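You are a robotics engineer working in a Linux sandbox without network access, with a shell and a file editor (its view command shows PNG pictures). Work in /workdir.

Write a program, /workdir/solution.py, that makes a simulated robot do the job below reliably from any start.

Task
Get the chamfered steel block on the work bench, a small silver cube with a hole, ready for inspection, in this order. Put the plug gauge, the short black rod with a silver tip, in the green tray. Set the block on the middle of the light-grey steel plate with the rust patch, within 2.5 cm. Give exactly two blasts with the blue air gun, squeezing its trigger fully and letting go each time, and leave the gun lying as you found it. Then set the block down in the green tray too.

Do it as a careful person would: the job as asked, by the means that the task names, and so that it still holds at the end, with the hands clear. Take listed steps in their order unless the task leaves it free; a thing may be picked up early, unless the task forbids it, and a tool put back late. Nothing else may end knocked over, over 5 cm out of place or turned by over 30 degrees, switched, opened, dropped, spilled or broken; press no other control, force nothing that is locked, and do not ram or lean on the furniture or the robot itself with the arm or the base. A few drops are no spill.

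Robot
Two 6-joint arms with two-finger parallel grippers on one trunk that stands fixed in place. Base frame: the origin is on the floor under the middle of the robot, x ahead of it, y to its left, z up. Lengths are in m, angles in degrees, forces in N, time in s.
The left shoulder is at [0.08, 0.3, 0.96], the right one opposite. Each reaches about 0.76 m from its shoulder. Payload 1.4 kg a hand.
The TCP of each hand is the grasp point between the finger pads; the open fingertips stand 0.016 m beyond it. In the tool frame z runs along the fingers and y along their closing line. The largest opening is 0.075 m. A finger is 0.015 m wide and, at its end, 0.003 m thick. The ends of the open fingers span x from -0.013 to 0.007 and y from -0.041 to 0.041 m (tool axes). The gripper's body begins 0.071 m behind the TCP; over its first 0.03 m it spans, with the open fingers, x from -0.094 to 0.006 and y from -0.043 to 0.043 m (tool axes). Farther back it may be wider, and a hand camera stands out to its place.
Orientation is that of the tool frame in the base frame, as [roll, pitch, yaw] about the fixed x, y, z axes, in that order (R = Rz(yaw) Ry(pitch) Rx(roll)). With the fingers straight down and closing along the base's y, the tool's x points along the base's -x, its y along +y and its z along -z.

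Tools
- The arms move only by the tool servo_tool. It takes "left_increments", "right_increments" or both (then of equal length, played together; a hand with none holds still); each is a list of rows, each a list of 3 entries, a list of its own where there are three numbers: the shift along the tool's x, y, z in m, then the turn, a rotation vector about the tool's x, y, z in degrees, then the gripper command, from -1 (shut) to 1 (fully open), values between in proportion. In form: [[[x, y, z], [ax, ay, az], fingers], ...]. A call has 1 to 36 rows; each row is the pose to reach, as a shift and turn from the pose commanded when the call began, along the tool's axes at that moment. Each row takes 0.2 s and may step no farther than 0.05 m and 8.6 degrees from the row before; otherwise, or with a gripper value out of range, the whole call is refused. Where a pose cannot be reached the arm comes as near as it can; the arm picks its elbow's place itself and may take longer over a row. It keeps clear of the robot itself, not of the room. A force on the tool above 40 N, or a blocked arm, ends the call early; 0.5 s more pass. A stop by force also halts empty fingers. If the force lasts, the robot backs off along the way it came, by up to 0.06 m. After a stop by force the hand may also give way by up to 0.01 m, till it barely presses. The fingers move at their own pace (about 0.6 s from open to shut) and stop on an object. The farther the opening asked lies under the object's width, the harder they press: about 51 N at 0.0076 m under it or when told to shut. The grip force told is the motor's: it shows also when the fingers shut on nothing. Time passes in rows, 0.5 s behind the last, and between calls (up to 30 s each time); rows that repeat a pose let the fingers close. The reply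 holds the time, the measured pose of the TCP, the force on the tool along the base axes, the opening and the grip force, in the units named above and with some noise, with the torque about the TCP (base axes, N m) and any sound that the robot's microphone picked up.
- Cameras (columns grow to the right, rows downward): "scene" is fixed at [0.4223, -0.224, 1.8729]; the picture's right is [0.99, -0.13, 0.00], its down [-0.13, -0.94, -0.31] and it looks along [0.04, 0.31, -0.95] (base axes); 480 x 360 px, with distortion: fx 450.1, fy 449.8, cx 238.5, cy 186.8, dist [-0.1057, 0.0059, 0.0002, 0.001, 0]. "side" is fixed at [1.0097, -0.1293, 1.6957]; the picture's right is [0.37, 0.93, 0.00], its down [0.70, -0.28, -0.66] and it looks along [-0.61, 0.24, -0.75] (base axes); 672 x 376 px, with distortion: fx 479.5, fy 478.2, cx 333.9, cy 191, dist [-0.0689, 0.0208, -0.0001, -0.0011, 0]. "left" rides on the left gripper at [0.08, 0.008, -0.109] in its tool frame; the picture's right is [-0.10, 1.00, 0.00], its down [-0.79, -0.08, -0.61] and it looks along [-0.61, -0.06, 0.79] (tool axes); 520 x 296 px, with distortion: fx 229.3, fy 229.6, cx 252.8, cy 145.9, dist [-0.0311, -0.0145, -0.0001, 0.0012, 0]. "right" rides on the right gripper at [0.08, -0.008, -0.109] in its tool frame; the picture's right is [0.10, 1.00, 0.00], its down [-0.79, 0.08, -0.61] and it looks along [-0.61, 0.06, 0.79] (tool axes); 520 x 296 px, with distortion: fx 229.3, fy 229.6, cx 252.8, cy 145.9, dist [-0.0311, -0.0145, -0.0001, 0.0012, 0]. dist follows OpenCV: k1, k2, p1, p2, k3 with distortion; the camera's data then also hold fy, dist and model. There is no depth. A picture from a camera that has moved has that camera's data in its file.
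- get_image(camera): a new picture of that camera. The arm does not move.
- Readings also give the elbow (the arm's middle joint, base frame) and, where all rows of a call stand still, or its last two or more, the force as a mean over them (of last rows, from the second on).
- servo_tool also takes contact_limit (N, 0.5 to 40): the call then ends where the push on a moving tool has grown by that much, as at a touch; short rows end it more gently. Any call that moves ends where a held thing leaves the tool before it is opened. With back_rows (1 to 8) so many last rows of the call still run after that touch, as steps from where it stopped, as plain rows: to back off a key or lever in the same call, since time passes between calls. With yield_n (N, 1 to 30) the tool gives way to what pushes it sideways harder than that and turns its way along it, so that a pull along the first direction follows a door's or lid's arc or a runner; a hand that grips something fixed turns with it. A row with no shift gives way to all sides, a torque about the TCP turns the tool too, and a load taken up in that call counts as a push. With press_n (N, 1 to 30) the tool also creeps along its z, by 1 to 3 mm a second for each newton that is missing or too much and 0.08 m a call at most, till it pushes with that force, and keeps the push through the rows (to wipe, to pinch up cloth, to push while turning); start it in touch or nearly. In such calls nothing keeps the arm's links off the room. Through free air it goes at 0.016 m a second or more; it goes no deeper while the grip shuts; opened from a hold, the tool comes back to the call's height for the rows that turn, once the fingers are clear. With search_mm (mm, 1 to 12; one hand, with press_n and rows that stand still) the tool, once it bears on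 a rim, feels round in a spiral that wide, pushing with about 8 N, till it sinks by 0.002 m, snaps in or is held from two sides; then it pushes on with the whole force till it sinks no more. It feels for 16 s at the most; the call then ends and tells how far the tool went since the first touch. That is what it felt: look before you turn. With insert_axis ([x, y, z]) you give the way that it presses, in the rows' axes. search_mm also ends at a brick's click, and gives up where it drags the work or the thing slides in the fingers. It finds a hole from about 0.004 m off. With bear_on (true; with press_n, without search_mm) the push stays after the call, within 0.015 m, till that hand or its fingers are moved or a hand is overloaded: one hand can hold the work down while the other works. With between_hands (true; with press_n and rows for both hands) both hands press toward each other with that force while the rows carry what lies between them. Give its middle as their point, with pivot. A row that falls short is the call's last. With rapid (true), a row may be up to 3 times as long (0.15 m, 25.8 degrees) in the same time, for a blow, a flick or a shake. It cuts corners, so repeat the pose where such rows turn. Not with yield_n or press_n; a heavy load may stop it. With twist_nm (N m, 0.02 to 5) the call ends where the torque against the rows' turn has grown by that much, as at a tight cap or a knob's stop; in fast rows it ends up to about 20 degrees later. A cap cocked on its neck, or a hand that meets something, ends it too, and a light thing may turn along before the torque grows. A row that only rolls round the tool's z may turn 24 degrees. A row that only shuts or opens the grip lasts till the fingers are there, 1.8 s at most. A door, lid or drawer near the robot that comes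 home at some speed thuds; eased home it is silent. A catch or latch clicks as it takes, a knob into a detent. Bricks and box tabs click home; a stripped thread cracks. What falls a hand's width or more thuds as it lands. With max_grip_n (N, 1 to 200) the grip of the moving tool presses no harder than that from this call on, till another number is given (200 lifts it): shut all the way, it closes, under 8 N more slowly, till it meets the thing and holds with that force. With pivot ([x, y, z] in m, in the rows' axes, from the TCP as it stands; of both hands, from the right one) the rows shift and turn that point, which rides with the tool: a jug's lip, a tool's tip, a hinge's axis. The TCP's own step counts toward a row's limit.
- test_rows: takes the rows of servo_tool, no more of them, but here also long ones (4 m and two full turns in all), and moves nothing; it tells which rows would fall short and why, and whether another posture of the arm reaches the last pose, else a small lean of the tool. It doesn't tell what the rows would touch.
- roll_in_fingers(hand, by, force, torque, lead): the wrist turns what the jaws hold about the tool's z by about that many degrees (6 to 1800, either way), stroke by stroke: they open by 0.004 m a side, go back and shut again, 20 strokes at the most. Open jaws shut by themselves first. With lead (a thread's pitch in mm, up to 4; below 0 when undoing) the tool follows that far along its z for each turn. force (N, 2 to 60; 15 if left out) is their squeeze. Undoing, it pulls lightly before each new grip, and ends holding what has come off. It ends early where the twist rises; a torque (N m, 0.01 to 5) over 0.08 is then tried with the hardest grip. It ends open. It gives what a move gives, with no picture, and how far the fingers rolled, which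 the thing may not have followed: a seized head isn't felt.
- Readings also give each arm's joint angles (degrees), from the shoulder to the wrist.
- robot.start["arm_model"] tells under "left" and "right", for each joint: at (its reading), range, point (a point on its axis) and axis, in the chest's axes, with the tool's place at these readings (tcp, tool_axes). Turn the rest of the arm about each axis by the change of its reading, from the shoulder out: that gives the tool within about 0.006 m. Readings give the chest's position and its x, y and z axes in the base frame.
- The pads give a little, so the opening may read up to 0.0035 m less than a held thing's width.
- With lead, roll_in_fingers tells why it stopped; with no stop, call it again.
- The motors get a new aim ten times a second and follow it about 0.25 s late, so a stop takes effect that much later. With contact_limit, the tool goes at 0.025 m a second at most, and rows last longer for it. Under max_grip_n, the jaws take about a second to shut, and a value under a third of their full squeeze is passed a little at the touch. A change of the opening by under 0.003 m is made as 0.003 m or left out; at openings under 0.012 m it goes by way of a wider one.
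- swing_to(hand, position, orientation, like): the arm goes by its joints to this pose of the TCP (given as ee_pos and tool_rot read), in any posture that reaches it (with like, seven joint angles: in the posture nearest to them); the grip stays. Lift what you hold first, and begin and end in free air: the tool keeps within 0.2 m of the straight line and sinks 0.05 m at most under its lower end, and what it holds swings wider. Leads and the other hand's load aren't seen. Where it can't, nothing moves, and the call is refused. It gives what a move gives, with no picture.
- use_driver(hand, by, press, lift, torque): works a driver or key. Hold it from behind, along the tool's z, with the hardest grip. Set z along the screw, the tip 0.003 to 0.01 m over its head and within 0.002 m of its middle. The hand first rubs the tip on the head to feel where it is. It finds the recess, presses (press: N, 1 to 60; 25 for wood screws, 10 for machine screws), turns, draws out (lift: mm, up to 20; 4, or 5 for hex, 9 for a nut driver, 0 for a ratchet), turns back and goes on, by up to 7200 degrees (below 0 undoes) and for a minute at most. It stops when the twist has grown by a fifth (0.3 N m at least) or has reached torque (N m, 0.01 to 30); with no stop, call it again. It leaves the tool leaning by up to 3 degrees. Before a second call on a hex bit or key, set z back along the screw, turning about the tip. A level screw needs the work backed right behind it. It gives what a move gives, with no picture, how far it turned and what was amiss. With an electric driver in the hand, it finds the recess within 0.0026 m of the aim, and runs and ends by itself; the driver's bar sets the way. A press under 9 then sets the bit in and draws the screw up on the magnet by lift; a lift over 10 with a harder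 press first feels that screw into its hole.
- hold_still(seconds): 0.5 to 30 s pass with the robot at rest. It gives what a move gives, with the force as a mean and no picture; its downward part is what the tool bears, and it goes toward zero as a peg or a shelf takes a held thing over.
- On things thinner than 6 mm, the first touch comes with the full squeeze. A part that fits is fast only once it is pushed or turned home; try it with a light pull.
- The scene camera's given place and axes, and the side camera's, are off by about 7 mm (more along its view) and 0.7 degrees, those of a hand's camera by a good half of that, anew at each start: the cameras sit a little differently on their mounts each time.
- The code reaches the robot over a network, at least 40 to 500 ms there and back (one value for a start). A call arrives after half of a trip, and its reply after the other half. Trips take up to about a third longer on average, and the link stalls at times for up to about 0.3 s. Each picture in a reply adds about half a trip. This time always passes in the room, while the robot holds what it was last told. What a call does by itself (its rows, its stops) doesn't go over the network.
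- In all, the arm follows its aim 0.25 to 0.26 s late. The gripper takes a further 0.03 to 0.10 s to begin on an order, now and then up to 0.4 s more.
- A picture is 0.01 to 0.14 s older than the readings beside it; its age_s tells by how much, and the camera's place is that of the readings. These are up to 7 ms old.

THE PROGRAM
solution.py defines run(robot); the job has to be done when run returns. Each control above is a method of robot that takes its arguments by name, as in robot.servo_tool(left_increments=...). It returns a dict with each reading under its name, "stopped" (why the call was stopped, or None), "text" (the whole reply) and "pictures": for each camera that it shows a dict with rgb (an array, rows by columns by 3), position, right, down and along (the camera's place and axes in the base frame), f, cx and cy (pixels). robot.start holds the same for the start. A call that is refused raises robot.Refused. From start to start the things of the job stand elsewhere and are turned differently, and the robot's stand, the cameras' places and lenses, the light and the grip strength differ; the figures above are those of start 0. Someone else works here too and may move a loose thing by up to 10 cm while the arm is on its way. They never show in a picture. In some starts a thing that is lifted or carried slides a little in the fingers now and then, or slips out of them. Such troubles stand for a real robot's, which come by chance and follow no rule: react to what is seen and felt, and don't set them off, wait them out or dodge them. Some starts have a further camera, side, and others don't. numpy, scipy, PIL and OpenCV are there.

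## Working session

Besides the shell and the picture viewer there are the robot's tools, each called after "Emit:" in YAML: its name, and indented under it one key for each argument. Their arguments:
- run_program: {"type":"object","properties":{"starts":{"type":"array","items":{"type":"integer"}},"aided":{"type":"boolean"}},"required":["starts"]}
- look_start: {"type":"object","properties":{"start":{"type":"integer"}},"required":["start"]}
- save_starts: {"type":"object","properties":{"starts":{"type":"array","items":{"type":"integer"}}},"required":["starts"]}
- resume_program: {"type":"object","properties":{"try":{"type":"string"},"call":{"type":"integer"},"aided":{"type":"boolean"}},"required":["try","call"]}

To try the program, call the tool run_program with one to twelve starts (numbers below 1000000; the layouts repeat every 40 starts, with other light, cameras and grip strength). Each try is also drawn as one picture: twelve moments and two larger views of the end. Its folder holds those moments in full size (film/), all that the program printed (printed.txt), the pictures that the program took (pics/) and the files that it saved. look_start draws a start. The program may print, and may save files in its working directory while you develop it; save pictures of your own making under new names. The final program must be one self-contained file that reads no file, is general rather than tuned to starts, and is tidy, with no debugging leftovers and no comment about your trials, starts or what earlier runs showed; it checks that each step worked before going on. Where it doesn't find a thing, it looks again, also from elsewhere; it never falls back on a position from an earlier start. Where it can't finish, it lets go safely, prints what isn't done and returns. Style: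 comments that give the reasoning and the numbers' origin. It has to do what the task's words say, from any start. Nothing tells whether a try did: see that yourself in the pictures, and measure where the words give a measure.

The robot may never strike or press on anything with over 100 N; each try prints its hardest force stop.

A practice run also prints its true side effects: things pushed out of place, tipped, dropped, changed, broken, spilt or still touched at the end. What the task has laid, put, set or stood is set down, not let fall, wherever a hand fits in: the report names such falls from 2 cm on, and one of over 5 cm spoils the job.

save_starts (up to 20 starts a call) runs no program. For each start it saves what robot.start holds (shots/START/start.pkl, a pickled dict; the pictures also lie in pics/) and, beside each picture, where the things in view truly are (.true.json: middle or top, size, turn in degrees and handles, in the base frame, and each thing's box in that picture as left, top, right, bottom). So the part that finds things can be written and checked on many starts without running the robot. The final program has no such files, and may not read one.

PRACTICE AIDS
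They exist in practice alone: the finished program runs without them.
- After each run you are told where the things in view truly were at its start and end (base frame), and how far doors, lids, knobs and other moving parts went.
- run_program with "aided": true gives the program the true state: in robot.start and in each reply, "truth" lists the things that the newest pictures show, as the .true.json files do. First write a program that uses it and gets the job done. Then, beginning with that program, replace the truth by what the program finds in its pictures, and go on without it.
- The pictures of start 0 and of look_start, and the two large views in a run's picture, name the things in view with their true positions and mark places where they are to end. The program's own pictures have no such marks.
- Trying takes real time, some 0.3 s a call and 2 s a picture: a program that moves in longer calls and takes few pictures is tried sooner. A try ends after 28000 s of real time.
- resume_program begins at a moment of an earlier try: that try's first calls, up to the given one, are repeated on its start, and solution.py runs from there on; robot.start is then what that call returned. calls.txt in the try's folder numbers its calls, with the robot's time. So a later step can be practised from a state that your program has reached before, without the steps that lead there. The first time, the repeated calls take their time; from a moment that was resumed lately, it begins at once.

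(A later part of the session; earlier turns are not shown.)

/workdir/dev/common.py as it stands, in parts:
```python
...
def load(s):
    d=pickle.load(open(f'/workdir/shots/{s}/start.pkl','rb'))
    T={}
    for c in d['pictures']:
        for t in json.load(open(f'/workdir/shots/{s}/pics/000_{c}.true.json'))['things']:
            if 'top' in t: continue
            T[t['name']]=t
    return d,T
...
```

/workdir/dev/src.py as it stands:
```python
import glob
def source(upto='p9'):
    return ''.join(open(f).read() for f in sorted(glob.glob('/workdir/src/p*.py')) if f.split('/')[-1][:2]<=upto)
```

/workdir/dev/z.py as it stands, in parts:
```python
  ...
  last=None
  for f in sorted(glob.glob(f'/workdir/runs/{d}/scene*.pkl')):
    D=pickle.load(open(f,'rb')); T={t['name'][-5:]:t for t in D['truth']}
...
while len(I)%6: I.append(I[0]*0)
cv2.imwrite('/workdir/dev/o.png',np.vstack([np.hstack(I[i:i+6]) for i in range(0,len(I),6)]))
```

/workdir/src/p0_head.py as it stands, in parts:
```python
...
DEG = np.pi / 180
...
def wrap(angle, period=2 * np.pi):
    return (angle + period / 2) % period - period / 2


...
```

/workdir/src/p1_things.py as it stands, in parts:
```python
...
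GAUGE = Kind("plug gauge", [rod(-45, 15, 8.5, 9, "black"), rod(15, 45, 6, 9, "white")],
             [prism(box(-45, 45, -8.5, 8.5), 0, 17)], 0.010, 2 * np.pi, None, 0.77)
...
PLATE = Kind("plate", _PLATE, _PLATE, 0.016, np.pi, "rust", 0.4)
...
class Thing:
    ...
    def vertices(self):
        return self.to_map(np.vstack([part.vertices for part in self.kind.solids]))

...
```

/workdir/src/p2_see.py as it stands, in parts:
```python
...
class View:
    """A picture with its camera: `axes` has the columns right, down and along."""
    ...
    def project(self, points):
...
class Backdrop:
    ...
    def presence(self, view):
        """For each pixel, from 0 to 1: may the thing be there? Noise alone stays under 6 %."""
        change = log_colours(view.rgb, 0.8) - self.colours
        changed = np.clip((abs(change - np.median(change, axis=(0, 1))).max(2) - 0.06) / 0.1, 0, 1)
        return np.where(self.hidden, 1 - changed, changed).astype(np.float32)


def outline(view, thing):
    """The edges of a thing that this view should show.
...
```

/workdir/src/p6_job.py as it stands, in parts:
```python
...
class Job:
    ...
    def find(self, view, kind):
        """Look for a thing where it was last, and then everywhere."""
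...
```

Emit:
run_program:
  starts: [3,5,12,39,31]
  aided: true

```text
start 3: the program ran to its end; ended at 389 s after 211 calls; force stops 0; side effects: none; picture: runs/017_start3/film.png
truly, at the start (base frame, m): plug gauge middle [0.51, -0.05, 0.925], turned 180.0 degrees; green tray middle [0.56, 0.125, 0.914], turned -180.0 degrees; chamfered steel block middle [0.664, -0.168, 0.918], turned -132.0 degrees; steel plate middle [0.51, -0.05, 0.908], turned -90.0 degrees; blue air gun trigger middle [0.536, -0.23, 0.91], turned to -0.0 degrees (shut 0.0, open 14.0); green tray top [0.56, 0.125, 0.902], turned 179.0 degrees; steel slug middle [0.471, 0.43, 0.908], turned 180.0 degrees; steel slug middle [0.49, 0.411, 0.908], turned 180.0 degrees; scrap tin middle [0.49, 0.43, 0.93], turned -180.0 degrees; steel slug middle [0.49, 0.449, 0.908], turned -180.0 degrees; steel slug middle [0.509, 0.43, 0.908], turned 180.0 degrees; air blow gun middle [0.503, -0.245, 0.911], turned -4.0 degrees; wire brush middle [0.58, 0.61, 0.92], turned -100.0 degrees; vice jaw middle [0.738, 0.31, 0.943], slid to 0.0 (shut -0.03, open 0.052)
truly, at the end (base frame, m): plug gauge middle [0.609, 0.153, 0.912], turned 164.0 degrees; green tray middle [0.562, 0.14, 0.914], turned 179.0 degrees; chamfered steel block middle [0.664, -0.168, 0.918], turned -132.0 degrees; steel plate middle [0.51, -0.06, 0.908], turned -92.0 degrees; blue air gun trigger middle [0.536, -0.23, 0.91], turned to -0.0 degrees (shut 0.0, open 14.0); green tray top [0.562, 0.14, 0.902], turned 178.0 degrees; steel slug middle [0.471, 0.43, 0.908], turned 180.0 degrees; scrap tin middle [0.49, 0.43, 0.93], turned -180.0 degrees; steel slug middle [0.49, 0.411, 0.908], turned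 180.0 degrees; steel slug middle [0.509, 0.43, 0.908], turned 180.0 degrees; air blow gun middle [0.503, -0.245, 0.911], turned -4.0 degrees; wire brush middle [0.58, 0.61, 0.92], turned -100.0 degrees; vice jaw middle [0.738, 0.31, 0.943], slid to 0.0 (shut -0.03, open 0.052)
truly, parts that move: blue air gun trigger turns from 0 (shut) to 14 (open) degrees: -0 at the start, -0 to -0 on the way, -0 at the end; vice jaw slides from -30 (shut) to 52 (open) mm: 0 at the start, 0 to 0 on the way, 0 at the end; vice crank turns from 0 (shut) to 360 (open) degrees: 0 at the start, 0 to 0 on the way, 0 at the end
Looking again: the plug gauge isn't where it was
Looking again: practice drop
Looking again: the fingers didn't close on the plug gauge
Looking again: the fingers didn't close on the plug gauge
Looking again: the fingers didn't close on the plug gauge

start 5: the program ran to its end; ended at 475 s after 325 calls; force stops 0; side effects: none; picture: runs/017_start5/film.png
truly, at the start (base frame, m): plug gauge middle [0.56, -0.05, 0.925], turned 180.0 degrees; green tray middle [0.61, 0.125, 0.914], turned -180.0 degrees; chamfered steel block middle [0.676, -0.159, 0.918], turned 173.0 degrees; steel plate middle [0.56, -0.05, 0.908], turned -90.0 degrees; blue air gun trigger middle [0.586, -0.23, 0.91], turned to -0.0 degrees (shut 0.0, open 14.0); green tray top [0.61, 0.125, 0.902], turned 179.0 degrees; steel slug middle [0.521, 0.43, 0.908], turned 180.0 degrees; steel slug middle [0.54, 0.411, 0.908], turned 180.0 degrees; scrap tin middle [0.54, 0.43, 0.93], turned -180.0 degrees; steel slug middle [0.54, 0.449, 0.908], turned -180.0 degrees; steel slug middle [0.559, 0.43, 0.908], turned 180.0 degrees; air blow gun middle [0.553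, -0.245, 0.911], turned -4.0 degrees; wire brush middle [0.63, 0.61, 0.92], turned -100.0 degrees; vice jaw middle [0.788, 0.31, 0.943], slid to 0.0 (shut -0.03, open 0.052)
truly, at the end (base frame, m): plug gauge middle [0.635, 0.196, 0.912], turned 169.0 degrees; green tray middle [0.616, 0.155, 0.914], turned -179.0 degrees; chamfered steel block middle [0.676, -0.159, 0.918], turned 173.0 degrees; steel plate middle [0.567, -0.101, 0.908], turned -90.0 degrees; blue air gun trigger middle [0.586, -0.23, 0.91], turned to -0.0 degrees (shut 0.0, open 14.0); green tray top [0.616, 0.155, 0.902], turned 180.0 degrees; steel slug middle [0.521, 0.43, 0.908], turned 180.0 degrees; scrap tin middle [0.54, 0.43, 0.93], turned -180.0 degrees; steel slug middle [0.54, 0.411, 0.908], turned 180.0 degrees; steel slug middle [0.54, 0.449, 0.908], turned -180.0 degrees; steel slug middle [0.559, 0.43, 0.908], turned 180.0 degrees; air blow gun middle [0.553, -0.245, 0.911], turned -4.0 degrees; wire brush middle [0.63, 0.61, 0.92], turned -100.0 degrees
truly, parts that move: blue air gun trigger turns from 0 (shut) to 14 (open) degrees: -0 at the start, -0 to -0 on the way, -0 at the end; vice jaw slides from -30 (shut) to 52 (open) mm: 0 at the start, 0 to 0 on the way, 0 at the end; vice crank turns from 0 (shut) to 360 (open) degrees: 0 at the start, 0 to 0 on the way, 0 at the end
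Looking again: practice drop
Looking again: the plug gauge isn't where it was
Looking again: the fingers didn't close on the plug gauge
Looking again: the fingers didn't close on the plug gauge
Looking again: the fingers didn't close on the plug gauge
Looking again: the fingers didn't close on the plug gauge
Looking again: the fingers didn't close on the plug gauge
Looking again: the fingers didn't close on the plug gauge

start 12: the program ran to its end; ended at 383 s after 274 calls; force stops 0; side effects: none; picture: runs/017_start12/film.png
truly, at the start (base frame, m): plug gauge middle [0.61, 0.0, 0.925], turned 180.0 degrees; green tray middle [0.66, 0.175, 0.914], turned -180.0 degrees; chamfered steel block middle [0.597, -0.103, 0.918], turned 107.0 degrees; steel plate middle [0.61, 0.0, 0.908], turned -90.0 degrees; blue air gun trigger middle [0.636, -0.18, 0.91], turned to -0.0 degrees (shut 0.0, open 14.0); green tray top [0.66, 0.175, 0.902], turned 179.0 degrees; steel slug middle [0.59, 0.461, 0.908], turned 180.0 degrees; scrap tin middle [0.59, 0.48, 0.93], turned -180.0 degrees; air blow gun middle [0.603, -0.195, 0.911], turned -4.0 degrees; wire brush middle [0.68, 0.66, 0.92], turned -100.0 degrees; vice jaw middle [0.838, 0.36, 0.943], slid to 0.0 (shut -0.03, open 0.052)
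truly, at the end (base frame, m): plug gauge middle [0.605, 0.061, 0.908], turned -178.0 degrees; green tray middle [0.66, 0.177, 0.914], turned 179.0 degrees; chamfered steel block middle [0.597, -0.103, 0.918], turned 107.0 degrees; steel plate middle [0.61, 0.0, 0.908], turned -90.0 degrees; blue air gun trigger middle [0.636, -0.18, 0.91], turned to -0.0 degrees (shut 0.0, open 14.0); green tray top [0.66, 0.177, 0.902], turned 178.0 degrees; scrap tin middle [0.59, 0.48, 0.93], turned -180.0 degrees; steel slug middle [0.59, 0.461, 0.908], turned 180.0 degrees; air blow gun middle [0.603, -0.195, 0.911], turned -4.0 degrees; wire brush middle [0.68, 0.66, 0.92], turned -100.0 degrees
truly, parts that move: blue air gun trigger turns from 0 (shut) to 14 (open) degrees: -0 at the start, -0 to -0 on the way, -0 at the end; vice jaw slides from -30 (shut) to 52 (open) mm: 0 at the start, 0 to 0 on the way, 0 at the end
Looking again: practice drop
Looking again: the fingers didn't close on the plug gauge
Looking again: the fingers didn't close on the plug gauge
Looking again: the fingers didn't close on the plug gauge
Looking again: the fingers didn't close on the plug gauge
Looking again: the fingers didn't close on the plug gauge
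Looking again: the fingers didn't close on the plug gauge
Looking again: the fingers didn't close on the plug gauge
Looking again: the fingers didn't close on the plug gauge
Looking again: the fingers didn't close on the plug gauge
Not done the plug gauge won't stay on the tray

start 39: the program ran to its end; ended at 383 s after 255 calls; force stops 0; side effects: none; picture: runs/017_start39/film.png
truly, at the start (base frame, m): plug gauge middle [0.56, 0.05, 0.925], turned 180.0 degrees; green tray middle [0.61, 0.225, 0.914], turned -180.0 degrees; chamfered steel block middle [0.693, 0.009, 0.918], turned 133.0 degrees; steel plate middle [0.56, 0.05, 0.908], turned -90.0 degrees; blue air gun trigger middle [0.586, -0.13, 0.91], turned to -0.0 degrees (shut 0.0, open 14.0); green tray top [0.61, 0.225, 0.902], turned 179.0 degrees; air blow gun middle [0.553, -0.145, 0.911], turned -4.0 degrees; steel slug middle [0.521, 0.53, 0.908], turned 180.0 degrees; scrap tin middle [0.54, 0.53, 0.93], turned -180.0 degrees; steel slug middle [0.559, 0.53, 0.908], turned 180.0 degrees; steel slug middle [0.54, 0.549, 0.908], turned -180.0 degrees; vice jaw middle [0.788, 0.41, 0.943], slid to 0.0 (shut -0.03, open 0.052); wire brush middle [0.63, 0.71, 0.92], turned -100.0 degrees
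truly, at the end (base frame, m): plug gauge middle [0.617, 0.288, 0.912], turned 180.0 degrees; green tray middle [0.613, 0.242, 0.914], turned 180.0 degrees; chamfered steel block middle [0.693, 0.009, 0.918], turned 133.0 degrees; steel plate middle [0.559, 0.044, 0.908], turned -94.0 degrees; blue air gun trigger middle [0.586, -0.13, 0.91], turned to -0.0 degrees (shut 0.0, open 14.0); green tray top [0.613, 0.242, 0.902], turned 179.0 degrees; steel slug middle [0.521, 0.53, 0.908], turned 180.0 degrees; scrap tin middle [0.54, 0.53, 0.93], turned -180.0 degrees; steel slug middle [0.54, 0.549, 0.908], turned -180.0 degrees; steel slug middle [0.559, 0.53, 0.908], turned 180.0 degrees; air blow gun middle [0.553, -0.145, 0.911], turned -4.0 degrees; wire brush middle [0.63, 0.71, 0.92], turned -100.0 degrees
truly, parts that move: blue air gun trigger turns from 0 (shut) to 14 (open) degrees: -0 at the start, -0 to -0 on the way, -0 at the end; vice jaw slides from -30 (shut) to 52 (open) mm: 0 at the start, 0 to 0 on the way, 0 at the end; vice crank turns from 0 (shut) to 360 (open) degrees: 0 at the start, 0 to 0 on the way, 0 at the end
Looking again: practice drop
Looking again: the fingers didn't close on the plug gauge
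Looking again: the plug gauge isn't where it was
Looking again: the plug gauge isn't where it was
Looking again: the plug gauge isn't where it was
Looking again: the fingers didn't close on the plug gauge
Looking again: the fingers didn't close on the plug gauge
Looking again: the fingers didn't close on the plug gauge

start 31: the program ran to its end; ended at 294 s after 172 calls; force stops 0; side effects: none; picture: runs/017_start31/film.png
truly, at the start (base frame, m): plug gauge middle [0.61, 0.0, 0.925], turned 180.0 degrees; green tray middle [0.636, 0.19, 0.914], turned 177.0 degrees; chamfered steel block middle [0.651, -0.123, 0.918], turned 166.0 degrees; steel plate middle [0.61, 0.0, 0.908], turned -90.0 degrees; blue air gun trigger middle [0.636, -0.18, 0.91], turned to -0.0 degrees (shut 0.0, open 14.0); green tray top [0.636, 0.19, 0.902], turned 176.0 degrees; steel slug middle [0.571, 0.48, 0.908], turned 180.0 degrees; scrap tin middle [0.59, 0.48, 0.93], turned -180.0 degrees; air blow gun middle [0.603, -0.195, 0.911], turned -4.0 degrees; steel slug middle [0.59, 0.499, 0.908], turned -180.0 degrees; wire brush middle [0.68, 0.66, 0.92], turned -100.0 degrees; vice jaw middle [0.838, 0.36, 0.943], slid to 0.0 (shut -0.03, open 0.052)
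truly, at the end (base frame, m): plug gauge middle [0.602, 0.081, 0.908], turned -179.0 degrees; green tray middle [0.636, 0.19, 0.914], turned 177.0 degrees; chamfered steel block middle [0.651, -0.123, 0.918], turned 166.0 degrees; steel plate middle [0.61, 0.0, 0.908], turned -90.0 degrees; blue air gun trigger middle [0.636, -0.18, 0.91], turned to -0.0 degrees (shut 0.0, open 14.0); green tray top [0.636, 0.19, 0.902], turned 176.0 degrees; steel slug middle [0.571, 0.48, 0.908], turned 180.0 degrees; scrap tin middle [0.59, 0.48, 0.93], turned -180.0 degrees; steel slug middle [0.59, 0.499, 0.908], turned -180.0 degrees; air blow gun middle [0.603, -0.195, 0.911], turned -4.0 degrees; wire brush middle [0.68, 0.66, 0.92], turned -100.0 degrees
truly, parts that move: blue air gun trigger turns from 0 (shut) to 14 (open) degrees: -0 at the start, -0 to -0 on the way, -0 at the end; vice jaw slides from -30 (shut) to 52 (open) mm: 0 at the start, 0 to 0 on the way, 0 at the end
Looking again: practice drop
Looking again: the plug gauge isn't where it was
Looking again: the plug gauge isn't where it was
Looking again: the fingers came down on something
Looking again: the fingers came down on something
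Looking again: the plug gauge isn't where it was
Looking again: the fingers came down on something
Looking again: the fingers came down on something
Looking again: the fingers came down on something
Looking again: the fingers came down on something
Not done the plug gauge won't stay on the tray
```

```bash
cd /workdir/runs; for d in 017*; do echo $d; grep -E 'TRUTH|PLAN plug|SLID|!!|fingers 0 | down' $d/log.txt | cut -c1-150 | tail -n +5; done
```

```text
017_start12
 fingers 0 l t60.5 at [593.   -8.7 934.9] tilt 48.2 lead [ 3. -0. -5.] op 16.7  55.6 
TRUTH gauge [605.  64. 908.] -177.0 tilt 30 |  tray [660. 175. 914.] 180.0 tilt 0 | plate [610.   0. 908.] -90.0 tilt 0
PLAN plug gauge tray None
PLAN plug gauge tray left cost 6.9 tilt 35 grasp [-18.   0.  19.] spot [-45.  45.   4.] swing 4 open 25
 down l t105.6 at [588.3  41.8 933.6] tilt 35.5 lead [ -1.   1. -20.] op 25.4  dz 14.5
 SLID l t122.0 at [586.3  56.2 933.1] tilt 35.0 lead [-10.  50. -26.] op 24.8  off [-0.7 -9.8 14. ] way [ 0. 24.  0.]
 fingers 0 l t125.3 at [586.   57.  934.1] tilt 35.4 lead [-1.  4. -4.] op 0.0  38.8 
TRUTH gauge [605.  61. 908.] -178.0 tilt 30 |  tray [660. 177. 914.] 179.0 tilt 0 | plate [610.   0. 908.] -90.0 tilt 0
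PLAN plug gauge tray left cost 5.8 tilt 40 grasp [-36.  10.  32.] spot [15. 45.  4.] swing 3 open 55
TRUTH gauge [605.  61. 908.] -178.0 tilt 30 |  tray [660. 177. 914.] 179.0 tilt 0 | plate [610.   0. 908.] -90.0 tilt 0
TRUTH gauge [605.  61. 908.] -178.0 tilt 30 |  tray [660. 177. 914.] 179.0 tilt 0 | plate [610.   0. 908.] -90.0 tilt 0
 fingers 0 l t157.2 at [569.3  71.8 949.5] tilt 40.4 lead [ 3.  1. -3.] op 0.0  42.3 
TRUTH gauge [605.  61. 908.] -178.0 tilt 30 |  tray [660. 177. 914.] 179.0 tilt 0 | plate [610.   0. 908.] -90.0 tilt 0
PLAN plug gauge tray left cost 8.1 tilt 40 grasp [-37.   9.  31.] spot [15. 45.  4.] swing -3 open 55
TRUTH gauge [605.  61. 908.] -178.0 tilt 30 |  tray [660. 177. 914.] 179.0 tilt 0 | plate [610.   0. 908.] -90.0 tilt 0
TRUTH gauge [605.  61. 908.] -178.0 tilt 30 |  tray [660. 177. 914.] 179.0 tilt 0 | plate [610.   0. 908.] -90.0 tilt 0
 fingers 0 l t187.9 at [568.8  72.6 945.7] tilt 39.8 lead [ 2. -1. -3.] op 2.7  55.0 
TRUTH gauge [605.  61. 908.] -178.0 tilt 30 |  tray [660. 177. 914.] 180.0 tilt 0 | plate [610.   0. 908.] -90.0 tilt 0
PLAN plug gauge tray left cost 7.0 tilt 40 grasp [-37.   7.  31.] spot [15. 45.  4.] swing 3 open 55
TRUTH gauge [605.  61. 908.] -178.0 tilt 30 |  tray [660. 177. 914.] 180.0 tilt 0 | plate [610.   0. 908.] -90.0 tilt 0
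 fingers 0 l t217.9 at [568.1  68.8 949.5] tilt 40.1 lead [ 2.  1. -5.] op 0.0  31.7 
TRUTH gauge [605.  61. 908.] -178.0 tilt 30 |  tray [660. 177. 914.] 180.0 tilt 0 | plate [610.   0. 908.] -90.0 tilt 0
PLAN plug gauge tray left cost 7.9 tilt 48 grasp [-37.  10.  30.] spot [ 45. -45.   4.] swing 5 open 55
TRUTH gauge [605.  61. 908.] -178.0 tilt 30 |  tray [660. 177. 914.] 180.0 tilt 0 | plate [610.   0. 908.] -90.0 tilt 0
TRUTH gauge [605.  61. 908.] -178.0 tilt 30 |  tray [660. 177. 914.] 180.0 tilt 0 | plate [610.   0. 908.] -90.0 tilt 0
 fingers 0 l t248.7 at [569.   70.1 946.9] tilt 48.3 lead [ 3.  1. -2.] op 0.0  28.3 
TRUTH gauge [605.  61. 908.] -178.0 tilt 30 |  tray [660. 177. 914.] 180.0 tilt 0 | plate [610.   0. 908.] -90.0 tilt 0
PLAN plug gauge tray left cost 8.6 tilt 30 grasp [-37.   8.  31.] spot [-15.  60.   4.] swing 20 open 55
 fingers 0 l t280.1 at [570.2  68.8 946.1] tilt 30.4 lead [ 1.  1. -1.] op 0.0  37.0 
TRUTH gauge [605.  61. 908.] -178.0 tilt 30 |  tray [660. 177. 914.] 179.0 tilt 0 | plate [610.   0. 908.] -90.0 tilt 0
PLAN plug gauge tray left cost 8.2 tilt 48 grasp [-36.  10.  30.] spot [ 45. -45.   4.] swing 6 open 55
TRUTH gauge [605.  61. 908.] -178.0 tilt 30 |  tray [660. 177. 914.] 179.0 tilt 0 | plate [610.   0. 908.] -90.0 tilt 0
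 fingers 0 l t310.2 at [568.8  72.7 947.5] tilt 48.2 lead [ 3.  0. -2.] op 0.0  42.3 
TRUTH gauge [605.  61. 908.] -178.0 tilt 30 |  tray [660. 177. 914.] 179.0 tilt 0 | plate [610.   0. 908.] -90.0 tilt 0
PLAN plug gauge tray left cost 8.2 tilt 48 grasp [-36.  10.  30.] spot [ 45. -45.   4.] swing 6 open 55
TRUTH gauge [605.  61. 908.] -178.0 tilt 30 |  tray [660. 177. 914.] 179.0 tilt 0 | plate [610.   0. 908.] -90.0 tilt 0
TRUTH gauge [605.  61. 908.] -178.0 tilt 30 |  tray [660. 177. 914.] 179.0 tilt 0 | plate [610.   0. 908.] -90.0 tilt 0
 fingers 0 l t341.6 at [568.9  72.3 946.9] tilt 48.3 lead [ 2.  1. -3.] op 0.0  42.6 
TRUTH gauge [605.  61. 908.] -178.0 tilt 30 |  tray [660. 177. 914.] 179.0 tilt 0 | plate [610.   0. 908.] -90.0 tilt 0
PLAN plug gauge tray left cost 8.2 tilt 48 grasp [-36.  10.  30.] spot [ 45. -45.   4.] swing 6 open 55
TRUTH gauge [605.  61. 908.] -178.0 tilt 30 |  tray [660. 177. 914.] 179.0 tilt 0 | plate [610.   0. 908.] -90.0 tilt 0
TRUTH gauge [605.  61. 908.] -178.0 tilt 30 |  tray [660. 177. 914.] 179.0 tilt 0 | plate [610.   0. 908.] -90.0 tilt 0
 fingers 0 l t372.1 at [570.1  72.3 947.8] tilt 48.4 lead [ 3.  0. -2.] op 0.0  28.9 
TRUTH gauge [605.  61. 908.] -178.0 tilt 30 |  tray [660. 177. 914.] 179.0 tilt 0 | plate [610.   0. 908.] -90.0 tilt 0
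017_start3
PLAN plug gauge tray left cost 1.3 tilt 35 grasp [-18.  -1.  19.] spot [45. 15.  4.] swing -21 open 55
 fingers 0 l t98.3 at [494.9 -28.5 934.7] tilt 35.1 lead [ 1.  1. -6.] op 16.9  51.9 
TRUTH gauge [506.  14. 908.] -179.0 tilt 30 |  tray [560. 125. 914.] -180.0 tilt 0 | plate [510. -50. 908.] -90.0 tilt 0
PLAN plug gauge tray None
PLAN plug gauge tray left cost 6.4 tilt 30 grasp [28.  0. 19.] spot [15. 30.  4.] swing -15 open 25
 down l t156.8 at [517.9  -5.7 931.9] tilt 30.6 lead [ -1.   2. -24.] op 24.8  dz 12.5
 SLID l t178.2 at [517.1   9.8 931.4] tilt 30.2 lead [-11.  50. -26.] op 24.2  off [  0.2 -10.   12.1] way [-0. 24.  0.]
 fingers 0 l t182.5 at [516.    9.3 931.9] tilt 30.1 lead [-0.  6. -3.] op 0.0  39.6 
TRUTH gauge [506.  14. 908.] -179.0 tilt 30 |  tray [562. 138. 914.] 179.0 tilt 0 | plate [510. -60. 908.] -92.0 tilt 0
PLAN plug gauge tray left cost 6.9 tilt 35 grasp [28. -1. 19.] spot [30. 30.  4.] swing -20 open 25
PLAN plug gauge tray left cost 2.7 tilt 30 grasp [-18.   0.  19.] spot [ 45. -15.   4.] swing -15 open 34
 down l t228.6 at [473.7  -9.4 932.4] tilt 31.2 lead [ -5.   5. -24.] op 33.9  dz 13.1
 SLID l t249.7 at [472.   18.3 932.1] tilt 30.0 lead [-16.  41. -26.] op 33.3  off [-0.1 -2.5 12.7] way [ 1. 29.  0.]
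 fingers 0 l t253.9 at [473.5  18.4 933.3] tilt 30.5 lead [-3.  4. -4.] op 0.0  39.7 
TRUTH gauge [505.  20. 908.] 177.0 tilt 30 |  tray [562. 139. 914.] 179.0 tilt 0 | plate [510. -60. 908.] -92.0 tilt 0
PLAN plug gauge tray left cost 11.3 tilt 40 grasp [28. -4. 19.] spot [45. 15.  4.] swing -21 open 25
PLAN plug gauge tray left cost 3.6 tilt 30 grasp [-18.   2.  19.] spot [ 45. -30.   4.] swing -11 open 34
 down l t296.7 at [468.5  -0.6 932.8] tilt 31.0 lead [ -4.   4. -24.] op 33.5  dz 13.5
 SLID l t317.6 at [469.2  18.9 929.1] tilt 30.2 lead [-10.  50. -26.] op 33.0  off [ -1.4 -11.1   9.7] way [ 3. 29.  0.]
 fingers 0 l t322.0 at [471.8  18.2 935.4] tilt 31.0 lead [-4.  6. -9.] op 0.0  40.2 
TRUTH gauge [507.  16. 908.] -175.0 tilt 90 |  tray [562. 140. 914.] 179.0 tilt 0 | plate [510. -60. 908.] -92.0 tilt 0
PLAN plug gauge tray left cost 6.1 tilt 30 grasp [-18.  -2.  19.] spot [45. 15.  4.] swing -22 open 25
PLAN plug gauge tray left cost 2.8 tilt 30 grasp [-18.  -2.  19.] spot [ 45. -15.   4.] swing -23 open 34
 fingers 0 l t364.1 at [472.3  12.6 919.2] tilt 30.1 lead [-2.  1. -7.] op 16.9  51.6 
 down l t374.3 at [575.5 154.2 920.8] tilt 30.3 lead [  0.  -0. -15.] op 16.9  dz -2.3
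TRUTH gauge [609. 153. 912.] 164.0 tilt 90 |  tray [562. 140. 914.] 179.0 tilt 0 | plate [510. -60. 908.] -92.0 tilt 0
017_start31
PLAN plug gauge tray left cost 2.2 tilt 40 grasp [ 5.  4. 19.] spot [-15. -45.   4.] swing -49 open 55
PLAN plug gauge tray left cost 1.3 tilt 30 grasp [ 5.  4. 19.] spot [ 45. -45.   4.] swing -47 open 55
TRUTH gauge [602.  81. 908.] -179.0 tilt 150 |  tray [636. 190. 914.] 177.0 tilt 0 | plate [610.   0. 908.] -90.0 tilt 0
TRUTH gauge [602.  81. 908.] -179.0 tilt 150 |  tray [636. 190. 914.] 177.0 tilt 0 | plate [610.   0. 908.] -90.0 tilt 0
PLAN plug gauge tray left cost 2.2 tilt 40 grasp [ 4.  4. 19.] spot [-15. -45.   4.] swing -50 open 55
PLAN plug gauge tray left cost 1.3 tilt 30 grasp [ 4.  4. 19.] spot [ 45. -45.   4.] swing -48 open 55
TRUTH gauge [602.  81. 908.] -179.0 tilt 150 |  tray [636. 190. 914.] 177.0 tilt 0 | plate [610.   0. 908.] -90.0 tilt 0
TRUTH gauge [602.  81. 908.] -179.0 tilt 150 |  tray [636. 190. 914.] 177.0 tilt 0 | plate [610.   0. 908.] -90.0 tilt 0
PLAN plug gauge tray left cost 2.2 tilt 40 grasp [ 4.  4. 19.] spot [-15. -45.   4.] swing -49 open 55
PLAN plug gauge tray left cost 1.3 tilt 30 grasp [ 4.  4. 19.] spot [ 45. -45.   4.] swing -48 open 55
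TRUTH gauge [602.  81. 908.] -179.0 tilt 150 |  tray [636. 190. 914.] 177.0 tilt 0 | plate [610.   0. 908.] -90.0 tilt 0
TRUTH gauge [602.  81. 908.] -179.0 tilt 150 |  tray [636. 190. 914.] 177.0 tilt 0 | plate [610.   0. 908.] -90.0 tilt 0
TRUTH gauge [602.  81. 908.] -179.0 tilt 150 |  tray [636. 190. 914.] 177.0 tilt 0 | plate [610.   0. 908.] -90.0 tilt 0
PLAN plug gauge tray left cost 2.2 tilt 40 grasp [ 4.  4. 19.] spot [-15. -45.   4.] swing -49 open 55
PLAN plug gauge tray left cost 1.3 tilt 30 grasp [ 4.  4. 19.] spot [ 45. -45.   4.] swing -48 open 55
TRUTH gauge [602.  81. 908.] -179.0 tilt 150 |  tray [636. 190. 914.] 177.0 tilt 0 | plate [610.   0. 908.] -90.0 tilt 0
TRUTH gauge [602.  81. 908.] -179.0 tilt 150 |  tray [636. 190. 914.] 177.0 tilt 0 | plate [610.   0. 908.] -90.0 tilt 0
TRUTH gauge [602.  81. 908.] -179.0 tilt 150 |  tray [636. 190. 914.] 177.0 tilt 0 | plate [610.   0. 908.] -90.0 tilt 0
PLAN plug gauge tray left cost 2.2 tilt 40 grasp [ 5.  4. 19.] spot [-15. -45.   4.] swing -49 open 55
PLAN plug gauge tray left cost 1.3 tilt 30 grasp [ 5.  4. 19.] spot [ 45. -45.   4.] swing -47 open 55
TRUTH gauge [602.  81. 908.] -179.0 tilt 150 |  tray [636. 190. 914.] 177.0 tilt 0 | plate [610.   0. 908.] -90.0 tilt 0
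TRUTH gauge [602.  81. 908.] -179.0 tilt 150 |  tray [636. 190. 914.] 177.0 tilt 0 | plate [610.   0. 908.] -90.0 tilt 0
PLAN plug gauge tray left cost 2.2 tilt 40 grasp [ 5.  4. 19.] spot [-15. -45.   4.] swing -49 open 55
PLAN plug gauge tray left cost 1.3 tilt 30 grasp [ 5.  4. 19.] spot [ 45. -45.   4.] swing -47 open 55
TRUTH gauge [602.  81. 908.] -179.0 tilt 150 |  tray [636. 190. 914.] 177.0 tilt 0 | plate [610.   0. 908.] -90.0 tilt 0
TRUTH gauge [602.  81. 908.] -179.0 tilt 150 |  tray [636. 190. 914.] 177.0 tilt 0 | plate [610.   0. 908.] -90.0 tilt 0
TRUTH gauge [602.  81. 908.] -179.0 tilt 150 |  tray [636. 190. 914.] 177.0 tilt 0 | plate [610.   0. 908.] -90.0 tilt 0
PLAN plug gauge tray left cost 2.2 tilt 40 grasp [ 4.  4. 19.] spot [-15. -45.   4.] swing -49 open 55
PLAN plug gauge tray left cost 1.3 tilt 30 grasp [ 4.  4. 19.] spot [ 45. -45.   4.] swing -48 open 55
TRUTH gauge [602.  81. 908.] -179.0 tilt 150 |  tray [636. 190. 914.] 177.0 tilt 0 | plate [610.   0. 908.] -90.0 tilt 0
TRUTH gauge [602.  81. 908.] -179.0 tilt 150 |  tray [636. 190. 914.] 177.0 tilt 0 | plate [610.   0. 908.] -90.0 tilt 0
TRUTH gauge [602.  81. 908.] -179.0 tilt 150 |  tray [636. 190. 914.] 177.0 tilt 0 | plate [610.   0. 908.] -90.0 tilt 0
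PLAN plug gauge tray left cost 2.2 tilt 40 grasp [ 4.  4. 19.] spot [-15. -45.   4.] swing -51 open 55
PLAN plug gauge tray left cost 1.3 tilt 30 grasp [ 4.  4. 19.] spot [ 45. -45.   4.] swing -49 open 55
TRUTH gauge [602.  81. 908.] -179.0 tilt 150 |  tray [636. 190. 914.] 177.0 tilt 0 | plate [610.   0. 908.] -90.0 tilt 0
TRUTH gauge [602.  81. 908.] -179.0 tilt 150 |  tray [636. 190. 914.] 177.0 tilt 0 | plate [610.   0. 908.] -90.0 tilt 0
TRUTH gauge [602.  81. 908.] -179.0 tilt 150 |  tray [636. 190. 914.] 177.0 tilt 0 | plate [610.   0. 908.] -90.0 tilt 0
PLAN plug gauge tray left cost 2.2 tilt 40 grasp [ 5.  4. 19.] spot [-15. -45.   4.] swing -49 open 55
PLAN plug gauge tray left cost 1.3 tilt 30 grasp [ 5.  4. 19.] spot [ 45. -45.   4.] swing -47 open 55
TRUTH gauge [602.  81. 908.] -179.0 tilt 150 |  tray [636. 190. 914.] 177.0 tilt 0 | plate [610.   0. 908.] -90.0 tilt 0
TRUTH gauge [602.  81. 908.] -179.0 tilt 150 |  tray [636. 190. 914.] 177.0 tilt 0 | plate [610.   0. 908.] -90.0 tilt 0
TRUTH gauge [602.  81. 908.] -179.0 tilt 150 |  tray [636. 190. 914.] 177.0 tilt 0 | plate [610.   0. 908.] -90.0 tilt 0
017_start39
PLAN plug gauge tray None
PLAN plug gauge tray left cost 6.4 tilt 30 grasp [-18.  -1.  19.] spot [15. 30.  4.] swing -5 open 25
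 down l t107.6 at [575.  106.2 934. ] tilt 30.5 lead [ -2.   2. -24.] op 25.0  dz 14.7
 SLID l t125.0 at [571.9 124.4 933.6] tilt 30.0 lead [-19.  46. -25.] op 24.5  off [-0.1 -6.4 14.2] way [-2. 24.  0.]
 fingers 0 l t128.5 at [571.4 124.1 934.8] tilt 29.8 lead [-1.  5. -4.] op 0.0  42.3 
TRUTH gauge [584. 112. 908.] -176.0 tilt 30 |  tray [610. 231. 914.] 179.0 tilt 0 | plate [560.  50. 908.] -90.0 tilt 0
PLAN plug gauge tray None
PLAN plug gauge tray left cost 6.2 tilt 35 grasp [27. -6. 19.] spot [-45.  45.   4.] swing 13 open 25
TRUTH gauge [584. 112. 908.] -176.0 tilt 30 |  tray [610. 231. 914.] 179.0 tilt 0 | plate [560.  50. 908.] -90.0 tilt 0
TRUTH gauge [584. 112. 908.] -176.0 tilt 30 |  tray [610. 231. 914.] 179.0 tilt 0 | plate [560.  50. 908.] -90.0 tilt 0
PLAN plug gauge tray left cost 11.4 tilt 52 grasp [-37.   7.  28.] spot [30. 30.  4.] swing 18 open 55
TRUTH gauge [584. 112. 908.] -176.0 tilt 30 |  tray [610. 231. 914.] 179.0 tilt 0 | plate [560.  50. 908.] -90.0 tilt 0
TRUTH gauge [584. 112. 908.] -176.0 tilt 30 |  tray [610. 231. 914.] 179.0 tilt 0 | plate [560.  50. 908.] -90.0 tilt 0
TRUTH gauge [584. 112. 908.] -176.0 tilt 30 |  tray [610. 231. 914.] 179.0 tilt 0 | plate [560.  50. 908.] -90.0 tilt 0
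PLAN plug gauge tray None
PLAN plug gauge tray left cost 6.3 tilt 35 grasp [27. -6. 19.] spot [-45.  45.   4.] swing 13 open 25
TRUTH gauge [584. 112. 908.] -176.0 tilt 30 |  tray [610. 231. 914.] 179.0 tilt 0 | plate [560.  50. 908.] -90.0 tilt 0
TRUTH gauge [584. 112. 908.] -176.0 tilt 30 |  tray [610. 231. 914.] 179.0 tilt 0 | plate [560.  50. 908.] -90.0 tilt 0
PLAN plug gauge tray None
PLAN plug gauge tray left cost 6.2 tilt 35 grasp [27. -6. 19.] spot [-45.  45.   4.] swing 14 open 25
TRUTH gauge [584. 112. 908.] -176.0 tilt 30 |  tray [610. 231. 914.] 179.0 tilt 0 | plate [560.  50. 908.] -90.0 tilt 0
TRUTH gauge [584. 112. 908.] -176.0 tilt 30 |  tray [610. 231. 914.] 179.0 tilt 0 | plate [560.  50. 908.] -90.0 tilt 0
 down l t213.8 at [620.  107.3 933.9] tilt 36.3 lead [-10.   5. -24.] op 24.8  dz 14.7
 SLID l t231.3 at [621.4 127.5 933.5] tilt 35.3 lead [  9.  46. -26.] op 24.3  off [-0.4 -5.8 14.4] way [ 6. 24.  0.]
 fingers 0 l t234.8 at [622.  129.3 934. ] tilt 35.3 lead [ 0.  3. -3.] op 0.0  43.0 
TRUTH gauge [584. 112. 908.] -176.0 tilt 30 |  tray [611. 234. 914.] 179.0 tilt 0 | plate [560.  50. 908.] -90.0 tilt 0
PLAN plug gauge tray left cost 8.9 tilt 40 grasp [-17.   5.  23.] spot [45. 15.  4.] swing 0 open 55
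TRUTH gauge [584. 112. 908.] -176.0 tilt 30 |  tray [611. 234. 914.] 179.0 tilt 0 | plate [560.  50. 908.] -90.0 tilt 0
TRUTH gauge [584. 112. 908.] -176.0 tilt 30 |  tray [611. 234. 914.] 179.0 tilt 0 | plate [560.  50. 908.] -90.0 tilt 0
 fingers 0 l t268.3 at [575.  141.  938.4] tilt 40.4 lead [ 2. -7. -2.] op 2.7  56.1 
TRUTH gauge [584. 112. 908.] -176.0 tilt 30 |  tray [611. 234. 914.] 179.0 tilt 0 | plate [560.  50. 908.] -90.0 tilt 0
PLAN plug gauge tray None
PLAN plug gauge tray left cost 6.1 tilt 40 grasp [27. -7. 19.] spot [-0. 30.  4.] swing 17 open 34
TRUTH gauge [584. 112. 908.] -176.0 tilt 30 |  tray [611. 234. 914.] 179.0 tilt 0 | plate [560.  50. 908.] -90.0 tilt 0
TRUTH gauge [584. 112. 908.] -176.0 tilt 30 |  tray [611. 234. 914.] 179.0 tilt 0 | plate [560.  50. 908.] -90.0 tilt 0
 down l t301.6 at [618.8 104.8 933.3] tilt 41.5 lead [ -9.   5. -24.] op 34.7  dz 14.5
 SLID l t319.1 at [620.1 125.1 933. ] tilt 40.1 lead [  2.  47. -26.] op 34.0  off [-1.6 -8.8 14.3] way [ 7. 28.  0.]
 fingers 0 l t322.8 at [619.3 126.9 932.3] tilt 40.0 lead [ 1.  3. -2.] op 0.0  42.9 
TRUTH gauge [584. 112. 908.] -177.0 tilt 30 |  tray [613. 242. 914.] 180.0 tilt 0 | plate [559.  44. 908.] -94.0 tilt 0
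PLAN plug gauge tray left cost 6.9 tilt 40 grasp [28.  2. 19.] spot [-0. 45.  4.] swing -4 open 25
PLAN plug gauge tray left cost 4.5 tilt 30 grasp [-18.  -0.  19.] spot [ 0. 30.  4.] swing 3 open 34
 fingers 0 l t360.6 at [619.1 122.  917.8] tilt 40.2 lead [-1.  0. -8.] op 11.9  56.0 
 down l t371.4 at [653.9 293.9 919.9] tilt 41.5 lead [ -7.   1. -16.] op 11.9  dz -1.9
TRUTH gauge [617. 288. 912.] 180.0 tilt 30 |  tray [613. 242. 914.] 180.0 tilt 0 | plate [559.  44. 908.] -94.0 tilt 0
017_start5
PLAN plug gauge tray None
PLAN plug gauge tray left cost 8.0 tilt 44 grasp [28.  1. 18.] spot [15. -0.  4.] swing -20 open 25
TRUTH gauge [575.  14. 908.] 177.0 tilt 90 |  tray [610. 125. 914.] 180.0 tilt 0 | plate [560. -50. 908.] -90.0 tilt 0
TRUTH gauge [575.  14. 908.] 177.0 tilt 90 |  tray [610. 125. 914.] 180.0 tilt 0 | plate [560. -50. 908.] -90.0 tilt 0
PLAN plug gauge tray None
PLAN plug gauge tray left cost 8.7 tilt 40 grasp [28.  1. 19.] spot [-0. 30.  4.] swing -7 open 25
 down l t132.8 at [590.    4.8 934.9] tilt 40.9 lead [ -4.   6. -24.] op 24.8  dz 16.1
 SLID l t143.9 at [601.4  40.6 934.5] tilt 39.6 lead [ -0.  41. -25.] op 24.4  off [ 2.  16.  15.7] way [-0. 25.  0.]
 fingers 0 l t147.3 at [600.5  39.4 930.6] tilt 39.1 lead [1. 5. 1.] op 0.0  43.5 
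TRUTH gauge [575.  14. 908.] 177.0 tilt 90 |  tray [616. 151. 914.] -179.0 tilt 0 | plate [560. -50. 908.] -90.0 tilt 0
PLAN plug gauge tray left cost 21.1 tilt 30 grasp [-40.   4.  19.] spot [15. 30.  4.] swing -10 open 25
PLAN plug gauge tray left cost 5.4 tilt 35 grasp [-18.   3.  19.] spot [15. 15.  4.] swing -9 open 34
 down l t182.1 at [553.6  -3.2 933.7] tilt 35.7 lead [ -4.   2. -24.] op 33.6  dz 14.6
 SLID l t198.2 at [554.3  34.3 933.2] tilt 35.7 lead [-19.  30. -25.] op 33.2  off [ 1.4  4.8 14.1] way [ 1. 32.  0.]
 fingers 0 l t201.4 at [553.5  34.5 934.1] tilt 35.6 lead [-1.  3. -3.] op 0.0  43.8 
TRUTH gauge [577.  28. 908.] -179.0 tilt 90 |  tray [616. 152. 914.] -179.0 tilt 0 | plate [ 567. -101.  908.] -90.0 tilt 0
PLAN plug gauge tray left cost 9.7 tilt 40 grasp [-18.  -4.  19.] spot [30.  0.  4.] swing -31 open 34
PLAN plug gauge tray left cost 3.0 tilt 35 grasp [-18.  -0.  19.] spot [15. 15.  4.] swing -12 open 34
 down l t239.0 at [558.3  10.7 933.3] tilt 35.6 lead [ -1.   6. -24.] op 34.2  dz 14.1
 SLID l t255.0 at [555.8  36.3 933.2] tilt 35.1 lead [-11.  44. -26.] op 33.6  off [-0.1 -4.8 14. ] way [-1. 29.  0.]
 fingers 0 l t258.2 at [555.   35.3 933.1] tilt 35.3 lead [-0.  5. -3.] op 0.0  42.4 
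TRUTH gauge [577.  43. 908.] -179.0 tilt 90 |  tray [616. 153. 914.] -179.0 tilt 0 | plate [ 567. -101.  908.] -90.0 tilt 0
PLAN plug gauge tray None
PLAN plug gauge tray left cost 5.0 tilt 40 grasp [-18.  -1.  19.] spot [ 30. -15.   4.] swing -32 open 34
 down l t293.0 at [560.3  18.4 917.8] tilt 41.3 lead [-13.  22. -23.] op 33.6  dz -0.9
 SLID l t293.0 at [560.3  18.4 917.8] tilt 41.3 lead [-13.  22. -23.] op 33.6  off [  5.1 -33.6  -0.9] way [-1. 28.  0.]
 fingers 0 l t296.2 at [559.7  17.6 918.3] tilt 41.3 lead [-1.  3. -3.] op 0.0  44.1 
TRUTH gauge [575.  42. 908.] -179.0 tilt 90 |  tray [616. 153. 914.] -179.0 tilt 0 | plate [ 567. -101.  908.] -90.0 tilt 0
PLAN plug gauge tray None
PLAN plug gauge tray left cost 5.1 tilt 35 grasp [-18.  -1.  19.] spot [15. 15.  4.] swing -19 open 34
 down l t332.5 at [556.1  22.7 933.4] tilt 35.7 lead [ -3.   2. -24.] op 33.6  dz 14.2
 SLID l t348.5 at [554.3  38.4 933.2] tilt 35.1 lead [-14.  49. -26.] op 32.8  off [  0.5 -13.4  14.1] way [-1. 28.  0.]
 fingers 0 l t351.9 at [555.2  39.  933.9] tilt 35.5 lead [-2.  4. -3.] op 0.0  39.3 
TRUTH gauge [578.  37. 908.] -174.0 tilt 90 |  tray [616. 154. 914.] -179.0 tilt 0 | plate [ 567. -101.  908.] -90.0 tilt 0
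PLAN plug gauge tray left cost 19.2 tilt 35 grasp [-40.  -7.  19.] spot [30. 15.  4.] swing -18 open 25
PLAN plug gauge tray left cost 3.3 tilt 35 grasp [-18.  -2.  19.] spot [15. 15.  4.] swing -16 open 34
 down l t389.3 at [560.8  18.2 932.1] tilt 35.8 lead [ -2.   3. -24.] op 34.2  dz 13.0
 SLID l t405.4 at [556.7  38.9 931.7] tilt 35.0 lead [ -1.  46. -26.] op 33.6  off [ 0.5 -9.4 12.6] way [-3. 29.  0.]
 fingers 0 l t408.7 at [556.8  40.5 933.6] tilt 35.1 lead [-0.  3. -5.] op 0.0  41.7 
TRUTH gauge [579.  35. 908.] -171.0 tilt 90 |  tray [616. 155. 914.] -179.0 tilt 0 | plate [ 567. -101.  908.] -90.0 tilt 0
PLAN plug gauge tray left cost 8.5 tilt 40 grasp [-39.  -9.  19.] spot [ 45. -30.   4.] swing -35 open 34
PLAN plug gauge tray left cost 2.9 tilt 35 grasp [-18.  -3.  19.] spot [15. 15.  4.] swing -19 open 34
 down l t447.4 at [560.3  17.8 933.4] tilt 36.1 lead [ -4.   3. -25.] op 34.0  dz 14.3
 SLID l t450.4 at [554.9  33.8 920.6] tilt 33.1 lead [ -7.   4. -12.] op 33.8  off [ -1.4 -11.8   1.4] way [-5. 29.  0.]
 fingers 0 l t453.9 at [553.6  33.3 920.8] tilt 33.2 lead [ 1.  1. -1.] op 16.8  57.1 
 down l t462.8 at [602.9 203.8 922. ] tilt 33.6 lead [ -3.  -2. -15.] op 16.8  dz -2.8
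TRUTH gauge [635. 196. 912.] 169.0 tilt 150 |  tray [616. 155. 914.] -179.0 tilt 0 | plate [ 567. -101.  908.] -90.0 tilt 0
```

```bash
cd /workdir/dev; cat > t_seq.py <<'EOF'
"""replay the surveys of harness runs through Job.find; prints only scenes in which the gauge has moved"""
import sys,glob,pickle,time
from multiprocessing import Pool
from src import source
exec(source('p9'))
def one(d):
    j=Job.__new__(Job); j.things={}; j.backdrops={}; out=[]; ims=[]; prev=None
    for f in sorted(glob.glob(f'/workdir/runs/{d}/scene*.pkl')):
        D=pickle.load(open(f,'rb')); T={t['name'][-5:]:t for t in D['truth']}
        if max(np.hypot(h[0]-.34,abs(h[1])-.4) for h in D['hand'])>.05 and j.things: continue
        g=T.get('gauge'); key=g and (tuple(np.round(np.array(g['centre'])/.004)),round(g['yaw']/3))
        if key==prev: continue
        first=prev is None; prev=key
        j.scene=v=View(D['pic'])
        for k in Job.KINDS[:4]:
            pres=j.backdrops[k].presence(v) if k in j.backdrops else None
            ok=j.find(v,k)
        if first: off=j.things[PLATE].at[:2]-T['plate']['centre'][:2]; continue
        if not g: continue
        t=j.things[GAUGE]; c=t.vertices.mean(0)
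        e=(c[:2]-off-g['centre'][:2])*1000; ye=wrap(t.yaw-(g['yaw']+180)*DEG)/DEG
        bad=np.abs(e).max()>4.5 or abs(ye)>4.5 or abs(c[2]-g['centre'][2])>.003 or not ok
        out.append((bad,f"{d[:3]}/{d[9:]}/{f[-6:-4]} {'' if ok else 'MISSING '}s{t.score:.2f} e{e.round()} {ye:.0f} z{(c[2]-g['centre'][2])*1000:.0f}"))
        K=4; cc=v.project(np.array(g['centre'])+[*off,0]); M=np.array([[K,0,120-K*cc[0]],[0,K,120-K*cc[1]]])
        im=cv2.warpAffine(v.rgb,M,(240,240),flags=cv2.INTER_CUBIC)[...,::-1].copy()
        pm=np.dstack([cv2.warpAffine((pres*255).astype(np.uint8),M,(240,240))]*3)
        for look,pts,_ in outline(v,t):
            for q in v.project(pts)@M[:,:2].T+M[:,2]: cv2.circle(im,np.round(q).astype(int),1,(0,0,255)); cv2.circle(pm,np.round(q).astype(int),1,(0,0,255))
        cv2.putText(im,out[-1][1].split()[0],(3,14),0,.5,(0,255,255),1)
        if bad: ims.append(np.hstack([im,pm]))
    return out,ims
ds=[d.split('/')[-1] for p in sys.argv[1:] for d in sorted(glob.glob(f'/workdir/runs/{p}'))]
R=Pool(6).map(one,ds); O=[o for r in R for o in r[0]]; I=[i for r in R for i in r[1]][:12]
print(len(O),'fits, bad:'); print('\n'.join(o for b,o in O if b))
if I:
    while len(I)%3: I.append(I[0]*0)
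    cv2.imwrite('/workdir/dev/o.png',np.vstack([np.hstack(I[i:i+3]) for i in range(0,len(I),3)]))
EOF
nproc; time python3 t_seq.py '013*' '017*'
```

```text
2
29 fits, bad:
013/0/02 s0.76 e[ 2. -6.] 6 z0
013/13/04 s0.60 e[0. 6.] -12 z-0
017/12/05 s0.71 e[3. 8.] -13 z18
017/31/02 s0.69 e[-332.  495.] -140 z1
017/39/03 s0.69 e[ 1. 10.] -16 z1
017/5/02 s0.89 e[-2. -3.] 5 z1
real	2m4.410s
user	4m0.246s
sys	0m0.766s
```

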